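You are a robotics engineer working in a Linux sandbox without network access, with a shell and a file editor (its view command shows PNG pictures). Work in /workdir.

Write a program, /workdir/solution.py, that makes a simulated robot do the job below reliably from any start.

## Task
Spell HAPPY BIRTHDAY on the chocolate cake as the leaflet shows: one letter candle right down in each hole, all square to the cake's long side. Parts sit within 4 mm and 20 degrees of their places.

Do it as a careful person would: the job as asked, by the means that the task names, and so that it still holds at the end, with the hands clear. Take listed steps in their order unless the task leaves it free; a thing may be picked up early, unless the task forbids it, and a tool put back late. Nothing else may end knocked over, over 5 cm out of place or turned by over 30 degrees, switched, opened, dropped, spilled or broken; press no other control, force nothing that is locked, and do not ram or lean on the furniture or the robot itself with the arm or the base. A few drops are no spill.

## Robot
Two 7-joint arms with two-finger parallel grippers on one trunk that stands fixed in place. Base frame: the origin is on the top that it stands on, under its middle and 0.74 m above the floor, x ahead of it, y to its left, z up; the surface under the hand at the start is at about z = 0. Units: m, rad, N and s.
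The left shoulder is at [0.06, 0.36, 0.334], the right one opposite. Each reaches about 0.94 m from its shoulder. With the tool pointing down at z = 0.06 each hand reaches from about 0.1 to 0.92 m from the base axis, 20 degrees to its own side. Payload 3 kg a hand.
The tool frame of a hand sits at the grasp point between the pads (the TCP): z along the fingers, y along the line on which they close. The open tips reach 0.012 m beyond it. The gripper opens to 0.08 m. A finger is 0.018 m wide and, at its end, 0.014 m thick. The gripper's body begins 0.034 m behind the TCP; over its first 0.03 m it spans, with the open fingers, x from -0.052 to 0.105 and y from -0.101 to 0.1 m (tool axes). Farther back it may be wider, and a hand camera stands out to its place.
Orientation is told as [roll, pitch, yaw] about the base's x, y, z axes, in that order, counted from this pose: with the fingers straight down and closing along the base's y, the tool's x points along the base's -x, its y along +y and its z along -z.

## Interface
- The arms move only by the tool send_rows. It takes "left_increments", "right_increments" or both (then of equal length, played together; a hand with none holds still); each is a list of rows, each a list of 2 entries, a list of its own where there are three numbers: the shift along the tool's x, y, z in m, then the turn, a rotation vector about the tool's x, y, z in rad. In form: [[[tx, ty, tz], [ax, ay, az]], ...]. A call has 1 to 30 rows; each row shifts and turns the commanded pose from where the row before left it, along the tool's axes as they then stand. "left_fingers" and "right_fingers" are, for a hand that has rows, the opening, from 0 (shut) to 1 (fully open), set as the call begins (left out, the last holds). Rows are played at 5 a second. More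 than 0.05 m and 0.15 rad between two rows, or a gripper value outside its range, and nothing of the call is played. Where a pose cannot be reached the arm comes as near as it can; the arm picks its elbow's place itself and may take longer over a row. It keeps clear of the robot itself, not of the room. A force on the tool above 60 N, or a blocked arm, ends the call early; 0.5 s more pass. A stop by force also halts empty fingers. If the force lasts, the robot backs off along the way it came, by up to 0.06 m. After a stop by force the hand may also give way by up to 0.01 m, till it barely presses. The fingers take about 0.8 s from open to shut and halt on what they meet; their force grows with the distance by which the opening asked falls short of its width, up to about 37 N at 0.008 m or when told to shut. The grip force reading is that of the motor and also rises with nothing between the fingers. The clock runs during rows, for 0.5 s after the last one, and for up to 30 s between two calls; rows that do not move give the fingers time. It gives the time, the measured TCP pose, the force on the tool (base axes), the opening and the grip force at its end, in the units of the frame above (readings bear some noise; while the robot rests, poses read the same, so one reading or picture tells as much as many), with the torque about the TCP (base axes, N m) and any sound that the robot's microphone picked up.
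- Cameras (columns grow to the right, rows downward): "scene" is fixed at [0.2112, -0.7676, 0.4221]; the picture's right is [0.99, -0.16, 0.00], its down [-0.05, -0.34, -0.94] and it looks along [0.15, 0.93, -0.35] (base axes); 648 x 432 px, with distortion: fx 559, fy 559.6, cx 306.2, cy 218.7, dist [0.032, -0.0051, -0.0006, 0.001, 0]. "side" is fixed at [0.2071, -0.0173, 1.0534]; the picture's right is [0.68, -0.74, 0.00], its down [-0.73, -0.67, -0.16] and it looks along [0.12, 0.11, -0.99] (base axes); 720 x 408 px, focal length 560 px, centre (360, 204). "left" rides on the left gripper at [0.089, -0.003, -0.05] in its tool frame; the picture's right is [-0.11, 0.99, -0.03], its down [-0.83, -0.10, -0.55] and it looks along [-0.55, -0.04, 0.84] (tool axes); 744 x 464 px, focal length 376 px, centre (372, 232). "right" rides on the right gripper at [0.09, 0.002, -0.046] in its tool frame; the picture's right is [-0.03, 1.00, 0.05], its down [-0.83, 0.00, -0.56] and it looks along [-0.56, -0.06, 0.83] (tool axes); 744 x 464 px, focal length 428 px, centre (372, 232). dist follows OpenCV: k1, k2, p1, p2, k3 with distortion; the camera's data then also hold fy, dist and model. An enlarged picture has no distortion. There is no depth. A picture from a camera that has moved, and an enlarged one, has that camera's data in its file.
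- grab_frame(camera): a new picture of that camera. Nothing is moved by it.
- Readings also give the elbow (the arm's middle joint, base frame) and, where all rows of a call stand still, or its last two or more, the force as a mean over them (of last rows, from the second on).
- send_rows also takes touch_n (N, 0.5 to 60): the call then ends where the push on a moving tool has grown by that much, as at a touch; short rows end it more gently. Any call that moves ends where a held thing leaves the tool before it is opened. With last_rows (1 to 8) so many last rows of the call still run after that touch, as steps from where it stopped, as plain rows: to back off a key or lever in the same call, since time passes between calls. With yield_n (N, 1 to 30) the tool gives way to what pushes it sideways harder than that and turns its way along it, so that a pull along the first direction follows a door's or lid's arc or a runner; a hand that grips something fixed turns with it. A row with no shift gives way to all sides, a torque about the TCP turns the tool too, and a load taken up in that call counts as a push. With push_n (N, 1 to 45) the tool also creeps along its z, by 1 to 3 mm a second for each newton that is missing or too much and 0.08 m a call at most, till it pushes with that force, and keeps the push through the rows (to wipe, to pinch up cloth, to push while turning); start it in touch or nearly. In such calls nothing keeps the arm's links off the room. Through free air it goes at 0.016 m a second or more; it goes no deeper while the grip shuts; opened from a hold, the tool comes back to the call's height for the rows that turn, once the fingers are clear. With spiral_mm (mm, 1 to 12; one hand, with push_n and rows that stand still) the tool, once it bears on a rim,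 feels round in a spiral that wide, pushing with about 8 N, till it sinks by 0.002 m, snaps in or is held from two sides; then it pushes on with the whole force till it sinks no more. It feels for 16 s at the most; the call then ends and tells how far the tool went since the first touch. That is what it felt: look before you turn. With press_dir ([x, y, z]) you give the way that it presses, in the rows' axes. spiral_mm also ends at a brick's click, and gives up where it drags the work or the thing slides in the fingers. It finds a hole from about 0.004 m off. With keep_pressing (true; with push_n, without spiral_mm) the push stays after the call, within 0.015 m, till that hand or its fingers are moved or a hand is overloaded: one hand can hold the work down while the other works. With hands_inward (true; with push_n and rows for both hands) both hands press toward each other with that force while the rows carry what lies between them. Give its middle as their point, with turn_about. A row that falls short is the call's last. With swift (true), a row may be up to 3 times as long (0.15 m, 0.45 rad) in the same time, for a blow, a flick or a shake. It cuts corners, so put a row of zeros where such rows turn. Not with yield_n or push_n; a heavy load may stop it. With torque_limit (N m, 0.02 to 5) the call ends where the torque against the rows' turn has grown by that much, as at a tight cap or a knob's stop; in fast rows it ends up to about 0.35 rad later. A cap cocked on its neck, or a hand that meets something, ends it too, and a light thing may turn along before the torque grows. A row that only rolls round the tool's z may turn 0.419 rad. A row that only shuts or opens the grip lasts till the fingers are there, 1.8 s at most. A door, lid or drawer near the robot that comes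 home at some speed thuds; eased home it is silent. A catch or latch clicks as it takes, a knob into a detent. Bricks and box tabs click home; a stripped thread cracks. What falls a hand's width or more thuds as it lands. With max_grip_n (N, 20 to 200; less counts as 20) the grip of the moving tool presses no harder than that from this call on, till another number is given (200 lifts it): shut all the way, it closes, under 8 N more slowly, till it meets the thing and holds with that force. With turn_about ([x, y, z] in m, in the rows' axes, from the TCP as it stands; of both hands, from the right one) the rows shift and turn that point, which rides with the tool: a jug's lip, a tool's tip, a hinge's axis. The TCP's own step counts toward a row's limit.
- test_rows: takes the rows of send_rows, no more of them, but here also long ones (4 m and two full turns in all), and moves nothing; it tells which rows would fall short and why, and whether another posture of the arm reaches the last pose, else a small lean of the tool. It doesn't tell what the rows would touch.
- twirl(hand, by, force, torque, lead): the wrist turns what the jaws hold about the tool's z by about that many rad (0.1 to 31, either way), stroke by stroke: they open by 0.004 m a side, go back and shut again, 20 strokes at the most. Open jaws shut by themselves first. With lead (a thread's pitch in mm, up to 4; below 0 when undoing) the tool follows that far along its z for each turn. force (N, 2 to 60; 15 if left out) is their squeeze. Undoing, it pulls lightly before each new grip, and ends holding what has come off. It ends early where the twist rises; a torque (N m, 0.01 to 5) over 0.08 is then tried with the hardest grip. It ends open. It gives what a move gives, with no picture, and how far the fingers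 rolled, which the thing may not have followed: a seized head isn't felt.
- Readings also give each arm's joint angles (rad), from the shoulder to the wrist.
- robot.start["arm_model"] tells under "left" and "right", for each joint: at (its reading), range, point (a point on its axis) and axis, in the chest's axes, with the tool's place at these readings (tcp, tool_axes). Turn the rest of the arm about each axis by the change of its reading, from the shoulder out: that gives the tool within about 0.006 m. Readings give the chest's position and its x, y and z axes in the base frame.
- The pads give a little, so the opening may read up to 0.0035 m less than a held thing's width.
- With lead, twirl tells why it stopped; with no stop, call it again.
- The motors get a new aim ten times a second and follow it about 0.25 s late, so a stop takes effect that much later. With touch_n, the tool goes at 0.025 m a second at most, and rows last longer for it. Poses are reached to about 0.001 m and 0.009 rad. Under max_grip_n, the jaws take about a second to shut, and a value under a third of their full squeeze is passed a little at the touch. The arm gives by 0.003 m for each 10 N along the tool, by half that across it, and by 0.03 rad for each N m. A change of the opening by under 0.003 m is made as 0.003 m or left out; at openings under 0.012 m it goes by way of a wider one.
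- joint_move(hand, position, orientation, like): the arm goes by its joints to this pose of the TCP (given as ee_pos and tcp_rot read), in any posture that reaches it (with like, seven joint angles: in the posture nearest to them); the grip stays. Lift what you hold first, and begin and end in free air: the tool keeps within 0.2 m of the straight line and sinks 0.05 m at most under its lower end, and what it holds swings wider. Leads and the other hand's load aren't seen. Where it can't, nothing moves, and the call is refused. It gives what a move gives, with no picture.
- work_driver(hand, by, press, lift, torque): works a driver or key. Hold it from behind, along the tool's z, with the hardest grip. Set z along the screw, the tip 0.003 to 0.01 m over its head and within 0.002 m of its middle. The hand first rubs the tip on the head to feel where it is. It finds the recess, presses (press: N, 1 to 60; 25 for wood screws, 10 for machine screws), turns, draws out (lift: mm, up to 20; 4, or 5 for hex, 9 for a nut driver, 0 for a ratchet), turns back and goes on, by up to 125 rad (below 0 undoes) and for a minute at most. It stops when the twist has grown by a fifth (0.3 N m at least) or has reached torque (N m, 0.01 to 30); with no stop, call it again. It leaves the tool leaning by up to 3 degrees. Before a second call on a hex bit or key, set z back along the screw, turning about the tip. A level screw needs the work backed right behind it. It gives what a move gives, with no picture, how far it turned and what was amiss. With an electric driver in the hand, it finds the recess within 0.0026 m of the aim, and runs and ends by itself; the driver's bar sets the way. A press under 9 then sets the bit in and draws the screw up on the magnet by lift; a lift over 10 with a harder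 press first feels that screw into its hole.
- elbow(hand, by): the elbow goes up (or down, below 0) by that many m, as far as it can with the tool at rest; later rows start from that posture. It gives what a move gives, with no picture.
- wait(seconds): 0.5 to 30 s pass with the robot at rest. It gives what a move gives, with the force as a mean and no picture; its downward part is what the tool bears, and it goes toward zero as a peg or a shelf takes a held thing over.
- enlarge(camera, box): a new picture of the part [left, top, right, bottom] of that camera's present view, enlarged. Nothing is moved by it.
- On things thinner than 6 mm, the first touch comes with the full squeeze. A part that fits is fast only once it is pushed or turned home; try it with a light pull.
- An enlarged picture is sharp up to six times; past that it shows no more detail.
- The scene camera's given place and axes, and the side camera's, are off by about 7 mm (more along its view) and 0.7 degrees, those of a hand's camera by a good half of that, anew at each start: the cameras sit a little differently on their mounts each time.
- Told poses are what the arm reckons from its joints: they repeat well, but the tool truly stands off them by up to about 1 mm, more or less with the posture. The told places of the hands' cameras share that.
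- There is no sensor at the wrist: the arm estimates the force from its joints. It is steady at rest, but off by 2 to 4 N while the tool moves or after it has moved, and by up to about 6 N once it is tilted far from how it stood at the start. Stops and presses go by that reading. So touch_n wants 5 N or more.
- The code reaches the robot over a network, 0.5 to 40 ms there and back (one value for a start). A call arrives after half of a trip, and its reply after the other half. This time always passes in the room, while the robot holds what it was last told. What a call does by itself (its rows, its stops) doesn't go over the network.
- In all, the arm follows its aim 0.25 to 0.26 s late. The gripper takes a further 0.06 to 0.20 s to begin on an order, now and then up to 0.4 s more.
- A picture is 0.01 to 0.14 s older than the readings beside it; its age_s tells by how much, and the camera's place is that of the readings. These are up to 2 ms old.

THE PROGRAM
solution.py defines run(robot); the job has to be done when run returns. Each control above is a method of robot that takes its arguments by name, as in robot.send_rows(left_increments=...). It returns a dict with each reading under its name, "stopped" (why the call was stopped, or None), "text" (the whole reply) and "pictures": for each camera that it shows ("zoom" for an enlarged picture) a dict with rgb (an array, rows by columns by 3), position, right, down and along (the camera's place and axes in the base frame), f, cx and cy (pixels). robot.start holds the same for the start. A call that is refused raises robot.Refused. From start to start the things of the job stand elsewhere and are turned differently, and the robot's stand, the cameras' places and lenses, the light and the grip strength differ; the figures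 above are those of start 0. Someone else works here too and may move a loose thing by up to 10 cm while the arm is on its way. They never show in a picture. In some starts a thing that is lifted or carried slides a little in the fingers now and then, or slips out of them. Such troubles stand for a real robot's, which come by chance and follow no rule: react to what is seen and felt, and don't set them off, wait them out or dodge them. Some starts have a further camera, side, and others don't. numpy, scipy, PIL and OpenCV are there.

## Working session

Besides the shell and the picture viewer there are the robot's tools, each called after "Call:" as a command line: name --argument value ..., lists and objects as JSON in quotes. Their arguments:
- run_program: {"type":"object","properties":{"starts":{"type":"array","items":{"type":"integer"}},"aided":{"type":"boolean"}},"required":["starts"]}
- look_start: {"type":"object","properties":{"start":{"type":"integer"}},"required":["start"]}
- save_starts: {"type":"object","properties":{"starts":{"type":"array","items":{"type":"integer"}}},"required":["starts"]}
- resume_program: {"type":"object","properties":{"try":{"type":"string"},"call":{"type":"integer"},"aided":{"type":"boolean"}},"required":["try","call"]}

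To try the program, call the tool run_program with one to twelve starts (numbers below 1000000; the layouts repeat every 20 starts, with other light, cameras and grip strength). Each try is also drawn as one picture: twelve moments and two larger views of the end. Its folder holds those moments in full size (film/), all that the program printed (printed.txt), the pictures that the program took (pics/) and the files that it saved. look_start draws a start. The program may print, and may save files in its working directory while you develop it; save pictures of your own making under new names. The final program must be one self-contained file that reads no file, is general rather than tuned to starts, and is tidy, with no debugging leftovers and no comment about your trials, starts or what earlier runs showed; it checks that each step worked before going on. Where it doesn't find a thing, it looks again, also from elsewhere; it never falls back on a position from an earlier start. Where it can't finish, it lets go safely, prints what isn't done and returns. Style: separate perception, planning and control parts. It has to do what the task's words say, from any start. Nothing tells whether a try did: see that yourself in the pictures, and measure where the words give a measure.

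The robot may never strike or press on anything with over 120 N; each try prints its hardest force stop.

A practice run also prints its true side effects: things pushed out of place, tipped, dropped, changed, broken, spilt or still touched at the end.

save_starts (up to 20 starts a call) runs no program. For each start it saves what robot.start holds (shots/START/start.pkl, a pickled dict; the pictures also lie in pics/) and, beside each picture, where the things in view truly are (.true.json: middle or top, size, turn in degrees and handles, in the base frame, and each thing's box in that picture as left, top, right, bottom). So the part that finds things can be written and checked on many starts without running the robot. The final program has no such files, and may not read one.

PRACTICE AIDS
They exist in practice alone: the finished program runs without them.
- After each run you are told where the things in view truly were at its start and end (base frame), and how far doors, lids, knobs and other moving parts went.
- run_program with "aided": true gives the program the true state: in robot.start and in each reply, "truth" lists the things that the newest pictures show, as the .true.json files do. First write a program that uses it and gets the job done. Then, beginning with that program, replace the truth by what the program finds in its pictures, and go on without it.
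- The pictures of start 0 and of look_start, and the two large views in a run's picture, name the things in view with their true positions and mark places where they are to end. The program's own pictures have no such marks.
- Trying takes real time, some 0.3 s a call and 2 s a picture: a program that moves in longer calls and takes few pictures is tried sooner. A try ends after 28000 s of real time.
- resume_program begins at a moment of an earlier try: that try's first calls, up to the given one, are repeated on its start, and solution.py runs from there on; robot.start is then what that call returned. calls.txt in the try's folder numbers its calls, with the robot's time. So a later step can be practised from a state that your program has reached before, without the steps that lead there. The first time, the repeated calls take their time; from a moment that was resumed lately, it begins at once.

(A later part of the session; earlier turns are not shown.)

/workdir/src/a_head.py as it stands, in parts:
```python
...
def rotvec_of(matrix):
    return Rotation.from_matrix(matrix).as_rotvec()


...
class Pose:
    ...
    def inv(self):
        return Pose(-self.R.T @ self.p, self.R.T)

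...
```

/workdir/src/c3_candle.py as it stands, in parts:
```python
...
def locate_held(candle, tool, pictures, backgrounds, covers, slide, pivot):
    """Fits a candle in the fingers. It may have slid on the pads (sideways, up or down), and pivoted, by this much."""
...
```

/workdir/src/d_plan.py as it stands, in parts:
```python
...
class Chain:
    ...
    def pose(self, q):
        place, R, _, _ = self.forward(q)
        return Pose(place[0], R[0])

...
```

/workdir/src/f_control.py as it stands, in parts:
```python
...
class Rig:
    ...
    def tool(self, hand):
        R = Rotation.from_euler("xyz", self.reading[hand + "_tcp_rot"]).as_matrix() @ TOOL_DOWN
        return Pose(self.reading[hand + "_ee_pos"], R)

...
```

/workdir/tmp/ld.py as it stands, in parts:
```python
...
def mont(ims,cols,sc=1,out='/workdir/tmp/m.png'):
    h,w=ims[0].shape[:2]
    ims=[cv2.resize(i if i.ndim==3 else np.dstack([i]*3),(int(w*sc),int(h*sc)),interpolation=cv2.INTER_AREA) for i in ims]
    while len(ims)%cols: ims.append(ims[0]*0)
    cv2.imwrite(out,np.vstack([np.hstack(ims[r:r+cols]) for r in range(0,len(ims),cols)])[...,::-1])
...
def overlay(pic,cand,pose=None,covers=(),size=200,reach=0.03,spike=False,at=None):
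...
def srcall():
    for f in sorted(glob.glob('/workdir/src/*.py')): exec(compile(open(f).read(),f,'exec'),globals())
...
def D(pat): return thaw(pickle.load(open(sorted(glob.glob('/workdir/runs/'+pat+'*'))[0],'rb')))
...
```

```bash
cd /workdir && cat src/a_head.py src/b_models.py
```

```text
"""Spell HAPPY BIRTHDAY on the cake with the letter candles.

One hand carries a candle while the other hand's camera watches. Both cameras measure the spike
against the rings on the cake, and the spike is then led down into its hole.

Parts: geometry, models of the things, perception, planning, control, and the job itself.
"""
from collections import Counter
from contextlib import suppress
from dataclasses import dataclass, field, replace
from itertools import combinations, product
from operator import itemgetter

import cv2
import numpy as np
from scipy.optimize import least_squares, linear_sum_assignment
from scipy.sparse.csgraph import dijkstra
from scipy.spatial.transform import Rotation

HANDS = ("left", "right")
OTHER = {"left": "right", "right": "left"}
SIDE = {"left": 1.0, "right": -1.0}
MM = 0.001
X, Y, Z = np.eye(3)
TOOL_DOWN = np.diag([-1.0, 1.0, -1.0])
first = itemgetter(0)


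class Setback(Exception):
    """A step did not work; the job gets clear and tries again."""


class Refusal(Setback):
    """The robot would not make a move."""


class OutOfView(Setback):
    """The cameras can't be brought to look at a place."""


class Surprise(Setback):
    """Things aren't where they were; the job has to take stock anew."""


# ======================================================================================
# Geometry
# ======================================================================================

def unit(v):
    v = np.asarray(v, float)
    return v / np.maximum(np.linalg.norm(v, axis=-1, keepdims=True), 1e-12)


def turn(rotvec):
    return Rotation.from_rotvec(rotvec).as_matrix()


def rotvec_of(matrix):
    return Rotation.from_matrix(matrix).as_rotvec()


def angle_between(a, b):
    return float(np.arccos(np.clip(unit(a) @ unit(b), -1, 1)))


def swing(a, b):
    """The smallest rotation that takes direction a to direction b."""
    return turn(unit(np.cross(a, b)) * angle_between(a, b))


def direction(azimuth, elevation):
    return np.array([np.cos(azimuth) * np.cos(elevation), np.sin(azimuth) * np.cos(elevation), np.sin(elevation)])


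def around(points, reach):
    return (np.reshape(points, (-1, 1, 3)) + reach * np.vstack([np.eye(3), -np.eye(3)])).reshape(-1, 3)


class Pose:
    """A rigid transform: rotation R, then shift p."""

    def __init__(self, p=(0, 0, 0), R=np.eye(3)):
        self.p, self.R = np.array(p, float), np.array(R, float)

    def __matmul__(self, other):
        return Pose(self(other.p), self.R @ other.R)

    def __call__(self, points):
        return np.asarray(points) @ self.R.T + self.p

    def inv(self):
        return Pose(-self.R.T @ self.p, self.R.T)

    def local(self, points):
        return (np.asarray(points) - self.p) @ self.R

    def shifted(self, shift):
        return Pose(self.p + shift, self.R)

    def angle_to(self, other):
        return np.linalg.norm(rotvec_of(self.R.T @ other.R))

    def nudged(self, twist):
        """Moved by (shift, rotation vector) in its own axes."""
        return self @ Pose(twist[:3], turn(twist[3:6]))


@dataclass
class Box:
    pose: Pose
    half: np.ndarray

    @staticmethod
    def between(frame, low, high):
        low, high = np.asarray(low, float), np.asarray(high, float)
        return Box(frame @ Pose((low + high) / 2), np.abs(high - low) / 2)

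    def distance(self, points):
        d = np.abs(self.pose.local(points)) - self.half
        return np.linalg.norm(np.maximum(d, 0), axis=-1) + np.minimum(d.max(axis=-1), 0)

    def hides(self, eye, points):
        """For each point, whether the box lies on the line of sight to it."""
        start = self.pose.local(eye)
        step = self.pose.local(points) - start
        step = np.where(np.abs(step) < 1e-9, 1e-9, step)
        a, b = (-self.half - start) / step, (self.half - start) / step
        enter, leave = np.minimum(a, b).max(axis=-1), np.maximum(a, b).min(axis=-1)
        return (enter < leave) & (enter < 1) & (leave > 0)


def hidden(eye, points, boxes):
    mask = np.zeros(np.shape(points)[:-1], bool)
    for box in boxes:
        mask |= box.hides(eye, points)
    return mask


# ======================================================================================
# Models of the things. Sizes are nominal; one scale, measured on the cake, applies to all.
# ======================================================================================

GREETING = "HAPPYBIRTHDAY"                  # in the order of the leaflet's steps
WORK_CENTRE = np.array([0.35, 0, 0.065])    # the middle of the table in front of the robot, at a cake's height

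# Cake frame: origin in the middle of its top, x to the reader's right, y away from the reader.
HOLES = np.array([(30 * (k - 2), 32, 0) for k in range(5)] + [(30 * (k - 3.5), -32, 0) for k in range(8)]) * MM
RING_INNER, RING_OUTER = 2.6 * MM, 5.3 * MM
RING_RIM = 6 * MM * np.array([X, Y, -X, -Y])
BORDER, INSIDE_BORDER = (np.array([(t, side * (75.6 - inset), 0) for t in range(-110, 111, 20) for side in (-1, 1)]
                                  + [(side * (128.7 - inset), t, 0) for t in range(-56, 57, 14) for side in (-1, 1)]) * MM
                         for inset in (0, 9))
CAKE_HEIGHT, CAKE_DEPTH = 66.8 * MM, 24.8 * MM
STAND_HEIGHT, STAND_DEPTH = 26 * MM, 19.5 * MM
LEAFLET_SIZE = (0.42, 0.315)                # at the most

# Candle frame: origin at the spike's tip, z up the spike, x to the reader's right.
SPIKE_LENGTH, SPIKE_RADIUS, POINT_LENGTH, POINT_RADIUS = 30 * MM, 1.7 * MM, 4 * MM, 0.3 * MM
LETTER_HEIGHT, LETTER_THICKNESS, STROKE_RADIUS = 32 * MM, 9 * MM, 3.5 * MM


def bowl(u, v, width, height):
    return [(u + width * np.sin(t), v + height * np.cos(t)) for t in np.linspace(0, np.pi, 8)]


STEM = [(-9, 0), (-9, 25)]
STROKES = {                                 # middle lines of the strokes, in mm
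    "H": [STEM, [(9, 0), (9, 25)], [(-9, 12), (9, 12)]],
    "A": [[(-9.5, 0), (0, 25), (9.5, 0)], [(-7, 6), (7, 6)]],
    "P": [STEM + bowl(2, 18, 7, 7) + [(-9, 11)]],
    "Y": [[(0, 0), (0, 12.5)], [(-9, 25), (0, 12.5), (9, 25)]],
    "B": [STEM + bowl(1, 19, 6, 6) + [(-9, 13)], [(-9, 13)] + bowl(2.5, 6.5, 6.5, 6.5) + [(-9, 0)]],
    "I": [[(0, 0), (0, 25)], [(-5, 0), (5, 0)], [(-5, 25), (5, 25)]],
    "R": [STEM + bowl(2, 18, 7, 7) + [(-9, 11)], [(0, 11), (9, 0)]],
    "T": [[(0, 0), (0, 25)], [(-9, 25), (9, 25)]],
    "D": [STEM + bowl(-2, 12.5, 11, 12.5) + [(-9, 0)]],
}
SYMMETRIC = "HAYIT"                         # these read the same from both sides
WHITE = "D"

# Colours as (log red/green, log blue/green). White counts as grey.
GREY, WOOD, CHOCOLATE = (0.0, 0.0), (0.21, -0.3), (0.32, -0.08)
COLOURS = {"H": (0.47, 0.19), "A": (0.15, -0.85), "P": (-0.45, 0.26), "Y": (-0.5, -0.52), "B": (0.5, -0.62),
           "I": (0.27, 0.54), "R": (0.92, 0.02), "T": (-0.85, -0.04), "D": GREY}


class Shape:
    """The solid of one letter candle."""

    def __init__(self, letter, scale):
        self.letter, self.scale = letter, scale
        self.radius, self.half_thickness = STROKE_RADIUS * scale, LETTER_THICKNESS * scale / 2
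        self.length = (SPIKE_LENGTH + LETTER_HEIGHT) * scale
        self.middle = (SPIKE_LENGTH + LETTER_HEIGHT / 2) * scale * Z
        lines = [np.array([(u * MM, 0, v * MM + SPIKE_LENGTH + STROKE_RADIUS) for u, v in line]) * scale
                 for line in STROKES[letter]]
        self.corners = np.unique(np.vstack(lines), axis=0)
        self.segments = np.array([pair for line in lines for pair in zip(line, line[1:])])
        self.half_width = self.corners[:, 0].max() + self.radius
        circle = np.array([(np.cos(t), 0, np.sin(t)) for t in np.arange(20) * np.pi / 10])
        disc = np.vstack([circle * self.radius + side * self.half_thickness * Y for side in (-1, 1)])
        self.pieces = (self.segments[:, :, None] + disc).reshape(len(self.segments), -1, 3)
        rim = [(corner, normal) for corner in self.corners for normal in circle]
        for a, b in self.segments:
            count = int(np.linalg.norm(b - a) / (1.1 * MM)) + 1
            rim += [(a + (b - a) * (k + 0.5) / count, side * unit(np.cross(b - a, Y)))
                    for k in range(count) for side in (-1, 1)]
        bases, normals = np.array(rim).transpose(1, 0, 2)
        outer = self.on_outline(bases + self.radius * normals)
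        self.rim, self.rim_normals = (bases + self.radius * normals)[outer], normals[outer]

    def on_outline(self, points):
        a, span = self.segments[:, 0], self.segments[:, 1] - self.segments[:, 0]
        t = np.clip(np.sum((points[:, None] - a) * span, -1) / np.sum(span ** 2, -1), 0, 1)
        return np.linalg.norm(points[:, None] - a - t[..., None] * span, axis=-1).min(1) > 0.995 * self.radius

    def letter_edges(self, eye):
        """Points where the letter's surface turns away from the eye, with their outward directions."""
        points, tangents, outward = [], [], []
        for side in (-1, 1):
            rim = self.rim + side * self.half_thickness * Y
            edge = (np.sum((eye - rim) * self.rim_normals, 1) > 0) != (side * eye[1] > self.half_thickness)
            points.append(rim[edge])
            tangents.append(np.cross(self.rim_normals[edge], Y))
            outward.append(self.rim_normals[edge] + side * Y)
            normals = side * unit(np.cross(eye - self.corners, Y))
            outer = self.on_outline(self.corners + self.radius * normals)
            for depth in np.linspace(-0.8, 0.8, 7) * self.half_thickness:
                points.append((self.corners + self.radius * normals)[outer] + depth * Y)
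                tangents.append(np.tile(Y, (outer.sum(), 1)))
                outward.append(normals[outer])
        points = np.vstack(points)
        normals = unit(np.cross(np.vstack(tangents), eye - points))
        return points, normals * np.sign(np.sum(normals * np.vstack(outward), 1, keepdims=True))

    def spike_edges(self, eye):
        heights = np.r_[np.linspace(0.1, 0.9, 8) * POINT_LENGTH, np.linspace(POINT_LENGTH + MM, SPIKE_LENGTH, 26)]
        radii = np.interp(heights, [0, POINT_LENGTH], [POINT_RADIUS, SPIKE_RADIUS])[:, None] * self.scale
        taper = np.where(heights < POINT_LENGTH, (SPIKE_RADIUS - POINT_RADIUS) / POINT_LENGTH, 0)[:, None]
        axis = heights[:, None] * self.scale * Z
        toward = unit(eye * [1, 1, 0])
        lean = np.clip(taper * (eye - axis)[:, 2:] / max(eye @ toward, MM), -0.95, 0.95)
        radial = np.vstack([lean * toward + side * np.sqrt(1 - lean ** 2) * np.cross(Z, toward) for side in (-1, 1)])
        twice = (2, 1)
        return np.tile(axis, twice) + np.tile(radii, twice) * radial, unit(radial - np.tile(taper, twice) * Z)


@dataclass(eq=False)
class Candle:
    shape: Shape
    pose: Pose
    colour: np.ndarray

    @property
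    def letter(self):
        return self.shape.letter

    @property
    def middle(self):
        return self.pose(self.shape.middle)

    @property
    def upright(self):
        return self.pose.R[2, 2] > 0.9

    def box(self, margin=0.0, wick=0.0):
        half = np.array([self.shape.half_width, self.shape.half_thickness, LETTER_HEIGHT * self.shape.scale / 2]) + margin
        return Box.between(self.pose, self.shape.middle - half, self.shape.middle + half + wick * Z)

    def turned(self, rotvec):
        """Its pose after a turn about the letter's middle, in its own axes."""
        R = self.pose.R @ turn(rotvec)
        return Pose(self.middle - R @ self.shape.middle, R)


@dataclass
class Cake:
    pose: Pose
    scale: float

    @property
    def holes(self):
        return self.pose(HOLES * self.scale)

    @property
    def table_height(self):
        return self.pose.p[2] - CAKE_HEIGHT * self.scale

    def box(self):
        """The cake up to the top of its piped border."""
        return Box.between(self.pose, np.array([-0.141, -0.088, -CAKE_HEIGHT]) * self.scale,
                           np.array([0.141, 0.088, 0.006]) * self.scale)

    def parts(self):
        """Boxes round its body and the four runs of its border."""
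        corners = [((-141, -88, -CAKE_HEIGHT / MM), (141, 88, 1))]
        for side in (-1, 1):
            corners += [((-141, side * 68, 0), (141, side * 88, 6)), ((side * 121, -88, 0), (side * 141, 88, 6))]
        return [Box.between(self.pose, *np.array(pair) * MM * self.scale) for pair in corners]

    def is_plain(self, points):
        """For each point on its top, whether there is just icing: no ring and no border."""
        inside = (np.abs(self.pose.local(points)) < INSIDE_BORDER.max(0) * self.scale)[:, :2].all(1)
        return inside & (np.linalg.norm(points[:, None] - self.holes, axis=2).min(1) > 9 * MM)

    def reads_right(self, hole, candle):
        """Whether this is the hole's letter, square to the long side and facing the reader."""
        facing = candle.pose.R[:, 0] @ self.pose.R[:, 0]
        return candle.letter == GREETING[hole] and (abs(facing) if candle.letter in SYMMETRIC else facing) > 0.99

    def seat(self, hole):
        """The pose of a candle that is right down in this hole."""
        return self.pose @ Pose((HOLES[hole] - CAKE_DEPTH * Z) * self.scale)


@dataclass
class Scene:
    """What is known of the things on the table."""

    cake: Cake = None
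    leaflet: Box = None
    stands: list = field(default_factory=list)
    off_cake: list = field(default_factory=list)    # candles in the stands, or fallen
    on_cake: dict = field(default_factory=dict)     # candles in the cake, by hole
    done: set = field(default_factory=set)          # holes whose own letter sits right
    colours: dict = field(default_factory=COLOURS.copy)
    wood: tuple = WOOD
    chocolate: tuple = CHOCOLATE

    @property
    def backgrounds(self):
        return [self.wood, self.chocolate]

    @property
    def empty_holes(self):
        return [hole for hole in range(len(HOLES)) if hole not in self.on_cake]

    def remove(self, candle):
        self.off_cake = [other for other in self.off_cake if other is not candle]
        self.on_cake = {hole: other for hole, other in self.on_cake.items() if other is not candle}

    def move_cake(self, cake):
        for candle in self.on_cake.values():
            candle.pose = cake.pose @ self.cake.pose.inv() @ candle.pose
        self.cake = cake

    def things(self, without=None, wick=4 * MM, give=0.0):
        """Boxes round the leaflet and the candles. Those that stand loosely beside the cake may give way a little."""
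        margins = [(candle, MM - give) for candle in self.off_cake] + [(candle, MM) for candle in self.on_cake.values()]
        return [self.leaflet] * bool(self.leaflet) + [candle.box(margin, wick) for candle, margin in margins if candle is not without]

    def supports(self):
        """Boxes round the stands and the cake."""
        return self.stands + self.cake.parts()

    def ground(self, points):
        """The points right under these on the table, a stand or the cake."""
        heights = np.full(np.shape(points)[:-1], self.cake.table_height)
        for box, top in [(stand, stand.pose(stand.half)) for stand in self.stands] + [(self.cake.box(), self.cake.pose.p)]:
            heights = np.where((np.abs(box.pose.local(points)) < box.half)[..., :2].all(-1), top[2], heights)
        return points * (X + Y) + heights[..., None] * Z


def hand_boxes(tool, opening, mount):
    """Boxes round the fingers, the gripper, the wrist and, last, the camera."""
    boxes = [Box.between(tool, [-0.0115, side * opening / 2, top], [0.0115, side * (opening / 2 + thickness), bottom])
             for side in (-1, 1) for top, bottom, thickness in ((-0.012, 0.0125, 0.017), (-0.04, -0.005, 0.028))]
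    return boxes + [Box.between(tool, [-0.03, -0.103, -0.11], [0.03, 0.103, -0.034]),
                    Box.between(tool, [-0.07, -0.07, -0.33], [0.07, 0.07, -0.1]),
                    Box.between(tool @ mount, [-0.022, -0.022, -0.04], [0.022, 0.022, 0.004])]
```

```bash
cd /workdir && cat > tmp/q1.py <<'E'
exec(open('/workdir/tmp/ld.py').read()); srcall()
ims=[]
for f in ['d0197_locate_held','d0216_locate_held','d0252_locate_held','d0271_locate_held']:
    a=D('035_start408/'+f); c,tool,pics=a[:3]
    fit=locate_held(*a)
    print(f,fit.support,fit.spike_support,(tool.inv()@fit.pose).p*1000, np.degrees(rotvec_of(fit.pose.R)))
    for p in pics: ims.append(overlay(p,c,fit.pose,size=330,reach=0.04,spike=True,at=(fit.pose.p+c.middle)/2))
mont(ims,6,0.8)
E
python tmp/q1.py
```

```text
d0197_locate_held 0.5648117053332234 [np.float64(0.8643464520213269), np.float64(0.4423647987241819), np.float64(0.8672939453505412)] [-6.3795 -0.6927 44.6511] [ -0.5279  -0.1096 -82.0814]
d0216_locate_held 0.625577411827307 [np.float64(0.8836062824082787), np.float64(0.6563426913776338), np.float64(0.9079356175906967)] [-6.6223 -0.6166 44.5891] [  0.6542   1.2375 -81.3611]
d0252_locate_held 0.7646131884513581 [np.float64(0.8569536976228884), np.float64(0.6514776522219272), np.float64(0.8827605873539095)] [-1.6089 -0.3895 45.889 ] [  1.9212   1.9307 -81.4528]
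d0271_locate_held 0.8223678880077582 [np.float64(0.774216782143506), np.float64(0.6277419127000998), np.float64(0.8653594461371243)] [-1.7726 -0.6346 45.9432] [ -0.2146  -0.6779 -81.6585]
```

View /workdir/tmp/m.png

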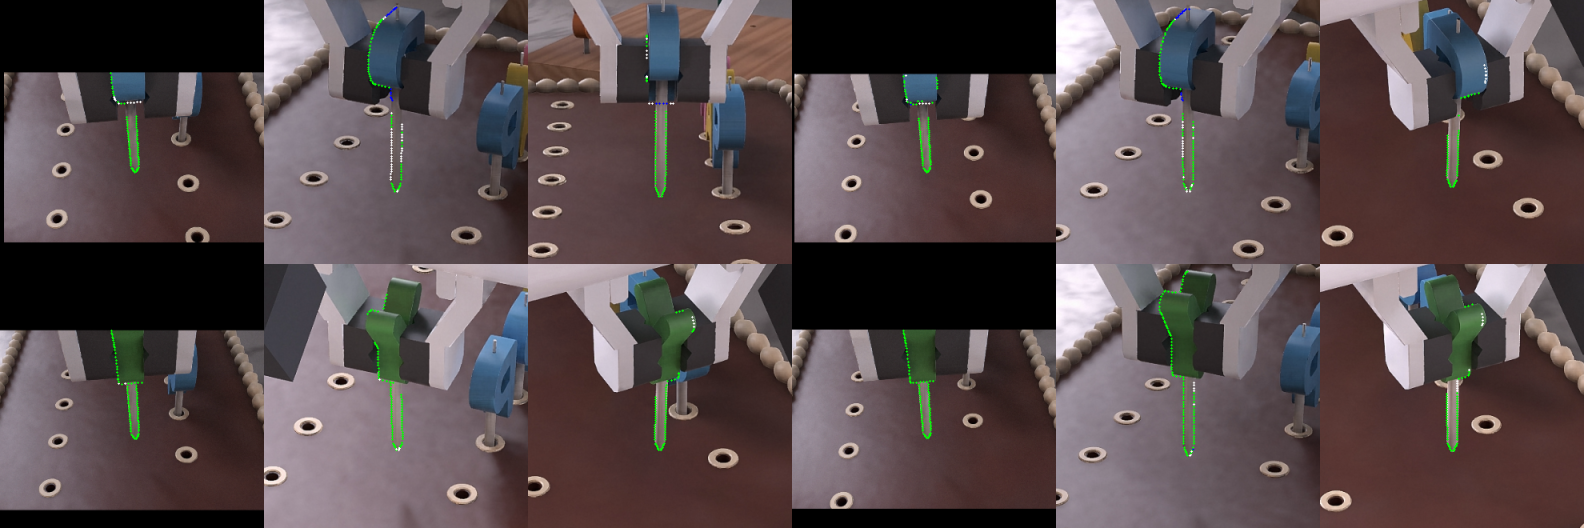

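Call:
run_program --starts '[410,411,412,413,414,415,416,417,418,419]'

```text
start 410: the program ran to its end; ended at 816 s after 520 calls; force stops 0; side effects: none; picture: runs/036_start410/film.png
truly, at the start (base frame, m): chocolate sheet cake middle [0.289, -0.072, 0.031], turned 159.0 degrees; letter h candle middle [0.45, -0.327, 0.032], turned -98.0 degrees; letter a candle middle [0.35, 0.21, 0.032], turned -120.0 degrees; letter p candle middle [0.374, -0.323, 0.032], turned -102.0 degrees; letter p candle middle [0.276, 0.225, 0.032], turned -110.0 degrees; letter y candle middle [0.373, 0.327, 0.032], turned -113.0 degrees; letter b candle middle [0.201, 0.239, 0.032], turned -96.0 degrees; letter i candle middle [0.447, -0.386, 0.032], turned -96.0 degrees; letter r candle middle [0.299, -0.26, 0.032], turned -95.0 degrees; letter t candle middle [0.361, 0.27, 0.032], turned -106.0 degrees; letter h candle middle [0.299, 0.341, 0.032], turned -103.0 degrees; letter d candle middle [0.45, -0.264, 0.032], turned -80.0 degrees; letter a candle middle [0.374, -0.262, 0.032], turned -84.0 degrees; letter y candle middle [0.288, 0.282, 0.032], turned -92.0 degrees; birthday greeting leaflet middle [0.585, -0.073, 0.127], turned -85.0 degrees; small candle stand middle [0.373, -0.324, 0.007], turned -92.0 degrees
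truly, at the end (base frame, m): chocolate sheet cake middle [0.289, -0.072, 0.031], turned 159.0 degrees; letter h candle middle [0.333, -0.123, 0.068], turned 159.0 degrees; letter a candle middle [0.305, -0.112, 0.068], turned 158.0 degrees; letter p candle middle [0.249, -0.091, 0.068], turned 159.0 degrees; letter p candle middle [0.278, -0.102, 0.068], turned 159.0 degrees; letter y candle middle [0.22, -0.079, 0.068], turned 159.0 degrees; letter b candle middle [0.4, -0.081, 0.068], turned 158.0 degrees; letter i candle middle [0.37, -0.069, 0.068], turned 158.0 degrees; letter r candle middle [0.343, -0.059, 0.068], turned 158.0 degrees; letter t candle middle [0.315, -0.048, 0.068], turned 159.0 degrees; letter h candle middle [0.286, -0.036, 0.068], turned 158.0 degrees; letter d candle middle [0.259, -0.025, 0.068], turned 158.0 degrees; letter a candle middle [0.229, -0.014, 0.068], turned 159.0 degrees; letter y candle middle [0.201, -0.004, 0.068], turned 159.0 degrees
HAPPY BIRTHDAY stands on the cake.

start 411: the program ran to its end; ended at 771 s after 505 calls; force stops 0; side effects: none; picture: runs/036_start411/film.png
truly, at the start (base frame, m): chocolate sheet cake middle [0.338, 0.022, 0.032], turned -91.0 degrees; letter h candle middle [0.441, -0.265, 0.033], turned -104.0 degrees; letter a candle middle [0.4, 0.341, 0.033], turned -63.0 degrees; letter p candle middle [0.373, -0.253, 0.033], turned -107.0 degrees; letter p candle middle [0.336, 0.311, 0.033], turned -79.0 degrees; letter y candle middle [0.354, 0.443, 0.033], turned -77.0 degrees; letter b candle middle [0.272, 0.28, 0.033], turned -60.0 degrees; letter i candle middle [0.434, -0.319, 0.033], turned -97.0 degrees; letter r candle middle [0.309, -0.187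, 0.033], turned -100.0 degrees; letter t candle middle [0.375, 0.392, 0.033], turned -70.0 degrees; letter h candle middle [0.287, 0.411, 0.033], turned -67.0 degrees; letter d candle middle [0.45, -0.206, 0.033], turned -86.0 degrees; letter a candle middle [0.381, -0.197, 0.033], turned -89.0 degrees; letter y candle middle [0.314, 0.36, 0.033], turned -56.0 degrees; birthday greeting leaflet middle [0.631, 0.141, 0.13], turned -85.0 degrees; large candle stand middle [0.312, 0.361, 0.01], turned -65.0 degrees
truly, at the end (base frame, m): chocolate sheet cake middle [0.338, 0.022, 0.032], turned -91.0 degrees; letter h candle middle [0.37, 0.078, 0.067], turned -91.0 degrees; letter a candle middle [0.307, -0.048, 0.067], turned -91.0 degrees; letter p candle middle [0.369, 0.022, 0.067], turned -91.0 degrees; letter p candle middle [0.368, -0.006, 0.067], turned -90.0 degrees; letter y candle middle [0.306, -0.078, 0.067], turned -91.0 degrees; letter b candle middle [0.309, 0.123, 0.067], turned -90.0 degrees; letter i candle middle [0.309, 0.093, 0.067], turned -90.0 degrees; letter r candle middle [0.308, 0.066, 0.067], turned -91.0 degrees; letter t candle middle [0.308, 0.037, 0.067], turned -91.0 degrees; letter h candle middle [0.309, 0.009, 0.067], turned -91.0 degrees; letter d candle middle [0.307, -0.02, 0.067], turned -91.0 degrees; letter a candle middle [0.369, 0.05, 0.067], turned -91.0 degrees; letter y candle middle [0.369, -0.036, 0.067], turned -91.0 degrees
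HAPPY BIRTHDAY stands on the cake.

start 412: the program ran to its end; ended at 878 s after 550 calls; force stops 0; side effects: none; picture: runs/036_start412/film.png
truly, at the start (base frame, m): chocolate sheet cake middle [0.285, 0.028, 0.028], turned -95.0 degrees; letter h candle middle [0.393, -0.323, 0.029], turned -95.0 degrees; letter a candle middle [0.346, 0.27, 0.029], turned -79.0 degrees; letter p candle middle [0.316, -0.322, 0.029], turned -99.0 degrees; letter p candle middle [0.271, 0.259, 0.029], turned -90.0 degrees; letter y candle middle [0.33, 0.389, 0.029], turned -93.0 degrees; letter b candle middle [0.195, 0.247, 0.029], turned -76.0 degrees; letter i candle middle [0.394, -0.385, 0.029], turned -88.0 degrees; letter r candle middle [0.238, -0.262, 0.029], turned -90.0 degrees; letter t candle middle [0.339, 0.329, 0.029], turned -86.0 degrees; letter h candle middle [0.254, 0.378, 0.029], turned -83.0 degrees; letter d candle middle [0.39, -0.26, 0.029], turned -77.0 degrees; letter a candle middle [0.313, -0.261, 0.029], turned -81.0 degrees; letter y candle middle [0.263, 0.317, 0.029], turned -72.0 degrees; birthday greeting leaflet middle [0.563, -0.018, 0.124], turned -84.0 degrees; small candle stand middle [0.315, -0.323, 0.004], turned -89.0 degrees
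truly, at the end (base frame, m): chocolate sheet cake middle [0.285, 0.028, 0.028], turned -95.0 degrees; letter h candle middle [0.252, 0.015, 0.066], turned -94.0 degrees; letter a candle middle [0.246, -0.045, 0.066], turned -96.0 degrees; letter p candle middle [0.318, 0.026, 0.066], turned -94.0 degrees; letter p candle middle [0.315, -0.004, 0.066], turned -94.0 degrees; letter y candle middle [0.244, -0.075, 0.066], turned -95.0 degrees; letter b candle middle [0.262, 0.138, 0.066], turned -96.0 degrees; letter i candle middle [0.258, 0.108, 0.066], turned -95.0 degrees; letter r candle middle [0.256, 0.077, 0.066], turned -93.0 degrees; letter t candle middle [0.253, 0.045, 0.066], turned -95.0 degrees; letter h candle middle [0.322, 0.087, 0.066], turned -95.0 degrees; letter d candle middle [0.249, -0.014, 0.066], turned -93.0 degrees; letter a candle middle [0.319, 0.055, 0.066], turned -93.0 degrees; letter y candle middle [0.312, -0.036, 0.066], turned -95.0 degrees
HAPPY BIRTHDAY stands on the cake.

start 413: the program ran to its end; ended at 799 s after 507 calls; force stops 0; side effects: none; picture: runs/036_start413/film.png
truly, at the start (base frame, m): chocolate sheet cake middle [0.291, 0.062, 0.027], turned -53.0 degrees; letter h candle middle [0.427, -0.245, 0.027], turned -59.0 degrees; letter a candle middle [0.406, 0.329, 0.027], turned -92.0 degrees; letter p candle middle [0.369, -0.286, 0.027], turned -63.0 degrees; letter p candle middle [0.335, 0.334, 0.027], turned -103.0 degrees; letter y candle middle [0.416, 0.443, 0.027], turned -106.0 degrees; letter b candle middle [0.261, 0.339, 0.027], turned -94.0 degrees; letter i candle middle [0.461, -0.29, 0.027], turned -54.0 degrees; letter r candle middle [0.275, -0.284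, 0.027], turned -56.0 degrees; letter t candle middle [0.41, 0.387, 0.027], turned -99.0 degrees; letter h candle middle [0.341, 0.448, 0.027], turned -96.0 degrees; letter d candle middle [0.391, -0.196, 0.027], turned -41.0 degrees; letter a candle middle [0.334, -0.239, 0.027], turned -45.0 degrees; letter y candle middle [0.339, 0.39, 0.027], turned -85.0 degrees; birthday greeting leaflet middle [0.591, 0.117, 0.124], turned -95.0 degrees; small candle stand middle [0.369, -0.287, 0.004], turned -53.0 degrees
truly, at the end (base frame, m): chocolate sheet cake middle [0.291, 0.062, 0.027], turned -53.0 degrees; letter h candle middle [0.281, 0.127, 0.062], turned -52.0 degrees; letter a candle middle [0.298, 0.103, 0.062], turned -53.0 degrees; letter p candle middle [0.315, 0.082, 0.062], turned -53.0 degrees; letter p candle middle [0.333, 0.058, 0.062], turned -53.0 degrees; letter y candle middle [0.352, 0.034, 0.062], turned -53.0 degrees; letter b candle middle [0.204, 0.125, 0.062], turned -54.0 degrees; letter i candle middle [0.222, 0.102, 0.062], turned -53.0 degrees; letter r candle middle [0.239, 0.078, 0.062], turned -53.0 degrees; letter t candle middle [0.257, 0.055, 0.062], turned -53.0 degrees; letter h candle middle [0.275, 0.03, 0.062], turned -53.0 degrees; letter d candle middle [0.292, 0.009, 0.062], turned -54.0 degrees; letter a candle middle [0.311, -0.016, 0.062], turned -53.0 degrees; letter y candle middle [0.329, -0.039, 0.062], turned -53.0 degrees
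HAPPY BIRTHDAY stands on the cake.

start 414: the program ran to its end; ended at 771 s after 493 calls; force stops 0; side effects: none; picture: runs/036_start414/film.png
truly, at the start (base frame, m): chocolate sheet cake middle [0.388, -0.002, 0.028], turned -86.0 degrees; letter h candle middle [0.433, -0.327, 0.029], turned -87.0 degrees; letter a candle middle [0.375, 0.24, 0.028], turned -108.0 degrees; letter p candle middle [0.359, -0.336, 0.028], turned -91.0 degrees; letter p candle middle [0.306, 0.265, 0.028], turned -119.0 degrees; letter y candle middle [0.417, 0.35, 0.028], turned -122.0 degrees; letter b candle middle [0.234, 0.29, 0.029], turned -106.0 degrees; letter i candle middle [0.442, -0.384, 0.029], turned -80.0 degrees; letter r candle middle [0.275, -0.288, 0.028], turned -84.0 degrees; letter t candle middle [0.395, 0.297, 0.028], turned -115.0 degrees; letter h candle middle [0.344, 0.377, 0.029], turned -112.0 degrees; letter d candle middle [0.423, -0.264, 0.028], turned -69.0 degrees; letter a candle middle [0.35, -0.276, 0.028], turned -73.0 degrees; letter y candle middle [0.326, 0.319, 0.028], turned -101.0 degrees; birthday greeting leaflet middle [0.615, 0.05, 0.124], turned -84.0 degrees; small candle stand middle [0.359, -0.337, 0.004], turned -81.0 degrees
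truly, at the end (base frame, m): chocolate sheet cake middle [0.388, -0.002, 0.028], turned -86.0 degrees; letter h candle middle [0.416, 0.06, 0.065], turned -86.0 degrees; letter a candle middle [0.419, 0.031, 0.065], turned -85.0 degrees; letter p candle middle [0.42, 0.001, 0.065], turned -85.0 degrees; letter p candle middle [0.423, -0.029, 0.065], turned -85.0 degrees; letter y candle middle [0.425, -0.061, 0.065], turned -86.0 degrees; letter b candle middle [0.349, 0.101, 0.065], turned -85.0 degrees; letter i candle middle [0.351, 0.071, 0.065], turned -85.0 degrees; letter r candle middle [0.353, 0.04, 0.065], turned -86.0 degrees; letter t candle middle [0.356, 0.011, 0.065], turned -85.0 degrees; letter h candle middle [0.357, -0.021, 0.065], turned -86.0 degrees; letter d candle middle [0.359, -0.049, 0.065], turned -86.0 degrees; letter a candle middle [0.363, -0.081, 0.065], turned -86.0 degrees; letter y candle middle [0.365, -0.109, 0.065], turned -85.0 degrees
HAPPY BIRTHDAY stands on the cake.

start 415: the program ran to its end; ended at 808 s after 514 calls; force stops 0; side effects: none; picture: runs/036_start415/film.png
truly, at the start (base frame, m): chocolate sheet cake middle [0.342, -0.021, 0.033], turned -81.0 degrees; letter h candle middle [0.399, -0.292, 0.033], turned -82.0 degrees; letter a candle middle [0.371, 0.239, 0.033], turned -114.0 degrees; letter p candle middle [0.321, -0.308, 0.033], turned -86.0 degrees; letter p candle middle [0.301, 0.272, 0.033], turned -124.0 degrees; letter y candle middle [0.426, 0.349, 0.033], turned -127.0 degrees; letter b candle middle [0.23, 0.306, 0.033], turned -110.0 degrees; letter i candle middle [0.411, -0.352, 0.033], turned -75.0 degrees; letter r candle middle [0.23, -0.266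, 0.033], turned -79.0 degrees; letter t candle middle [0.398, 0.296, 0.033], turned -121.0 degrees; letter h candle middle [0.355, 0.383, 0.033], turned -117.0 degrees; letter d candle middle [0.382, -0.229, 0.033], turned -64.0 degrees; letter a candle middle [0.305, -0.248, 0.033], turned -68.0 degrees; letter y candle middle [0.328, 0.326, 0.033], turned -106.0 degrees; birthday greeting leaflet middle [0.591, -0.016, 0.127], turned -89.0 degrees; large candle stand middle [0.327, 0.328, 0.008], turned -115.0 degrees
truly, at the end (base frame, m): chocolate sheet cake middle [0.342, -0.021, 0.033], turned -81.0 degrees; letter h candle middle [0.366, 0.047, 0.071], turned -82.0 degrees; letter a candle middle [0.322, -0.104, 0.071], turned -81.0 degrees; letter p candle middle [0.376, -0.014, 0.071], turned -79.0 degrees; letter p candle middle [0.38, -0.046, 0.071], turned -81.0 degrees; letter y candle middle [0.386, -0.078, 0.071], turned -81.0 degrees; letter b candle middle [0.292, 0.084, 0.071], turned -82.0 degrees; letter i candle middle [0.297, 0.052, 0.071], turned -81.0 degrees; letter r candle middle [0.302, 0.022, 0.071], turned -80.0 degrees; letter t candle middle [0.306, -0.011, 0.071], turned -81.0 degrees; letter h candle middle [0.312, -0.042, 0.071], turned -81.0 degrees; letter d candle middle [0.316, -0.072, 0.071], turned -82.0 degrees; letter a candle middle [0.37, 0.016, 0.071], turned -81.0 degrees; letter y candle middle [0.326, -0.134, 0.071], turned -81.0 degrees
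HAPPY BIRTHDAY stands on the cake.

start 416: the program ran to its end; ended at 799 s after 509 calls; force stops 0; side effects: none; picture: runs/036_start416/film.png
truly, at the start (base frame, m): chocolate sheet cake middle [0.369, -0.053, 0.029], turned -110.0 degrees; letter h candle middle [0.439, -0.373, 0.03], turned -88.0 degrees; letter a candle middle [0.435, 0.205, 0.03], turned -90.0 degrees; letter p candle middle [0.369, -0.38, 0.03], turned -92.0 degrees; letter p candle middle [0.364, 0.208, 0.03], turned -101.0 degrees; letter y candle middle [0.442, 0.32, 0.03], turned -104.0 degrees; letter b candle middle [0.29, 0.211, 0.03], turned -84.0 degrees; letter i candle middle [0.447, -0.429, 0.03], turned -81.0 degrees; letter r candle middle [0.287, -0.333, 0.03], turned -85.0 degrees; letter t candle middle [0.437, 0.264, 0.03], turned -97.0 degrees; letter h candle middle [0.366, 0.323, 0.03], turned -94.0 degrees; letter d candle middle [0.431, -0.312, 0.03], turned -70.0 degrees; letter a candle middle [0.36, -0.322, 0.03], turned -60.0 degrees; letter y candle middle [0.366, 0.264, 0.03], turned -83.0 degrees; large candle stand middle [0.365, 0.265, 0.006], turned -92.0 degrees; birthday greeting leaflet middle [0.621, -0.1, 0.126], turned -92.0 degrees
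truly, at the end (base frame, m): chocolate sheet cake middle [0.369, -0.053, 0.029], turned -110.0 degrees; letter h candle middle [0.418, -0.007, 0.065], turned -109.0 degrees; letter a candle middle [0.408, -0.035, 0.065], turned -110.0 degrees; letter p candle middle [0.388, -0.09, 0.065], turned -109.0 degrees; letter p candle middle [0.399, -0.063, 0.065], turned -110.0 degrees; letter y candle middle [0.379, -0.119, 0.065], turned -110.0 degrees; letter b candle middle [0.376, 0.055, 0.065], turned -110.0 degrees; letter i candle middle [0.365, 0.028, 0.065], turned -110.0 degrees; letter r candle middle [0.355, 0.0, 0.065], turned -110.0 degrees; letter t candle middle [0.345, -0.028, 0.065], turned -110.0 degrees; letter h candle middle [0.334, -0.056, 0.065], turned -109.0 degrees; letter d candle middle [0.325, -0.083, 0.065], turned -110.0 degrees; letter a candle middle [0.314, -0.11, 0.065], turned -110.0 degrees; letter y candle middle [0.304, -0.137, 0.065], turned -111.0 degrees
HAPPY BIRTHDAY stands on the cake.

start 417: the program ran to its end; ended at 772 s after 499 calls; force stops 0; side effects: none; picture: runs/036_start417/film.png
truly, at the start (base frame, m): chocolate sheet cake middle [0.39, 0.079, 0.034], turned -90.0 degrees; letter h candle middle [0.48, -0.295, 0.035], turned -93.0 degrees; letter a candle middle [0.412, 0.349, 0.035], turned -89.0 degrees; letter p candle middle [0.4, -0.297, 0.035], turned -97.0 degrees; letter p candle middle [0.335, 0.351, 0.035], turned -102.0 degrees; letter y candle middle [0.417, 0.472, 0.035], turned -103.0 degrees; letter b candle middle [0.256, 0.353, 0.035], turned -86.0 degrees; letter i candle middle [0.481, -0.356, 0.035], turned -86.0 degrees; letter r candle middle [0.318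, -0.239, 0.035], turned -90.0 degrees; letter t candle middle [0.413, 0.412, 0.035], turned -96.0 degrees; letter h candle middle [0.339, 0.474, 0.035], turned -92.0 degrees; letter d candle middle [0.474, -0.23, 0.035], turned -75.0 degrees; letter a candle middle [0.395, -0.235, 0.035], turned -79.0 degrees; letter y candle middle [0.337, 0.411, 0.035], turned -82.0 degrees; birthday greeting leaflet middle [0.639, 0.061, 0.128], turned -88.0 degrees; large candle stand middle [0.336, 0.412, 0.009], turned -91.0 degrees
truly, at the end (base frame, m): chocolate sheet cake middle [0.39, 0.079, 0.034], turned -90.0 degrees; letter h candle middle [0.423, 0.143, 0.072], turned -89.0 degrees; letter a candle middle [0.423, 0.112, 0.072], turned -90.0 degrees; letter p candle middle [0.424, 0.08, 0.072], turned -89.0 degrees; letter p candle middle [0.424, 0.049, 0.072], turned -88.0 degrees; letter y candle middle [0.424, 0.016, 0.072], turned -90.0 degrees; letter b candle middle [0.357, 0.19, 0.072], turned -90.0 degrees; letter i candle middle [0.357, 0.157, 0.073], turned -90.0 degrees; letter r candle middle [0.357, 0.127, 0.072], turned -90.0 degrees; letter t candle middle [0.357, 0.096, 0.072], turned -89.0 degrees; letter h candle middle [0.356, 0.062, 0.072], turned -90.0 degrees; letter d candle middle [0.357, 0.033, 0.072], turned -91.0 degrees; letter a candle middle [0.357, 0.001, 0.072], turned -90.0 degrees; letter y candle middle [0.357, -0.032, 0.072], turned -90.0 degrees
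HAPPY BIRTHDAY stands on the cake.

start 418: the program ran to its end; ended at 791 s after 488 calls; force stops 0; side effects: none; picture: runs/036_start418/film.png
truly, at the start (base frame, m): chocolate sheet cake middle [0.36, 0.051, 0.033], turned -74.0 degrees; letter h candle middle [0.453, -0.307, 0.034], turned -77.0 degrees; letter a candle middle [0.374, 0.282, 0.034], turned -105.0 degrees; letter p candle middle [0.388, -0.327, 0.034], turned -81.0 degrees; letter p candle middle [0.307, 0.297, 0.034], turned -111.0 degrees; letter y candle middle [0.398, 0.389, 0.034], turned -114.0 degrees; letter b candle middle [0.239, 0.311, 0.034], turned -97.0 degrees; letter i candle middle [0.471, -0.357, 0.034], turned -70.0 degrees; letter r candle middle [0.304, -0.297, 0.034], turned -74.0 degrees; letter t candle middle [0.385, 0.337, 0.034], turned -107.0 degrees; letter h candle middle [0.328, 0.403, 0.034], turned -104.0 degrees; letter d candle middle [0.435, -0.252, 0.034], turned -59.0 degrees; letter a candle middle [0.371, -0.275, 0.034], turned -63.0 degrees; letter y candle middle [0.319, 0.348, 0.034], turned -93.0 degrees; birthday greeting leaflet middle [0.609, 0.014, 0.132], turned -84.0 degrees; large candle stand middle [0.318, 0.35, 0.012], turned -102.0 degrees
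truly, at the end (base frame, m): chocolate sheet cake middle [0.36, 0.051, 0.033], turned -74.0 degrees; letter h candle middle [0.374, 0.113, 0.067], turned -76.0 degrees; letter a candle middle [0.35, -0.024, 0.067], turned -75.0 degrees; letter p candle middle [0.388, 0.06, 0.067], turned -75.0 degrees; letter p candle middle [0.396, 0.033, 0.067], turned -74.0 degrees; letter y candle middle [0.404, 0.007, 0.067], turned -74.0 degrees; letter b candle middle [0.306, 0.138, 0.067], turned -75.0 degrees; letter i candle middle [0.313, 0.109, 0.067], turned -75.0 degrees; letter r candle middle [0.32, 0.084, 0.067], turned -75.0 degrees; letter t candle middle [0.328, 0.057, 0.067], turned -75.0 degrees; letter h candle middle [0.336, 0.031, 0.067], turned -74.0 degrees; letter d candle middle [0.344, 0.004, 0.067], turned -75.0 degrees; letter a candle middle [0.381, 0.085, 0.067], turned -75.0 degrees; letter y candle middle [0.358, -0.049, 0.067], turned -75.0 degrees
HAPPY BIRTHDAY stands on the cake.

start 419: the program ran to its end; ended at 812 s after 503 calls; force stops 0; side effects: none; picture: runs/036_start419/film.png
truly, at the start (base frame, m): chocolate sheet cake middle [0.333, -0.083, 0.03], turned -135.0 degrees; letter h candle middle [0.46, -0.417, 0.031], turned -94.0 degrees; letter a candle middle [0.377, 0.177, 0.031], turned -114.0 degrees; letter p candle middle [0.392, -0.417, 0.031], turned -98.0 degrees; letter p candle middle [0.315, 0.208, 0.031], turned -125.0 degrees; letter y candle middle [0.425, 0.277, 0.031], turned -123.0 degrees; letter b candle middle [0.252, 0.239, 0.031], turned -111.0 degrees; letter i candle middle [0.461, -0.472, 0.031], turned -79.0 degrees; letter r candle middle [0.32, -0.363, 0.031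], turned -91.0 degrees; letter t candle middle [0.402, 0.227, 0.031], turned -121.0 degrees; letter h candle middle [0.363, 0.306, 0.031], turned -118.0 degrees; letter d candle middle [0.458, -0.359, 0.031], turned -76.0 degrees; letter a candle middle [0.388, -0.361, 0.031], turned -80.0 degrees; letter y candle middle [0.338, 0.256, 0.031], turned -122.0 degrees; birthday greeting leaflet middle [0.606, 0.003, 0.129], turned -84.0 degrees; small candle stand middle [0.391, -0.418, 0.008], turned -88.0 degrees
truly, at the end (base frame, m): chocolate sheet cake middle [0.333, -0.083, 0.03], turned -135.0 degrees; letter h candle middle [0.394, -0.064, 0.064], turned -135.0 degrees; letter a candle middle [0.374, -0.086, 0.064], turned -135.0 degrees; letter p candle middle [0.335, -0.124, 0.064], turned -134.0 degrees; letter p candle middle [0.354, -0.104, 0.064], turned -135.0 degrees; letter y candle middle [0.314, -0.145, 0.064], turned -135.0 degrees; letter b candle middle [0.382, 0.007, 0.064], turned -135.0 degrees; letter i candle middle [0.361, -0.012, 0.064], turned -135.0 degrees; letter r candle middle [0.341, -0.033, 0.064], turned -135.0 degrees; letter t candle middle [0.322, -0.052, 0.064], turned -135.0 degrees; letter h candle middle [0.303, -0.072, 0.064], turned -135.0 degrees; letter d candle middle [0.283, -0.091, 0.064], turned -135.0 degrees; letter a candle middle [0.262, -0.112, 0.064], turned -135.0 degrees; letter y candle middle [0.242, -0.132, 0.064], turned -135.0 degrees
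HAPPY BIRTHDAY stands on the cake.
```

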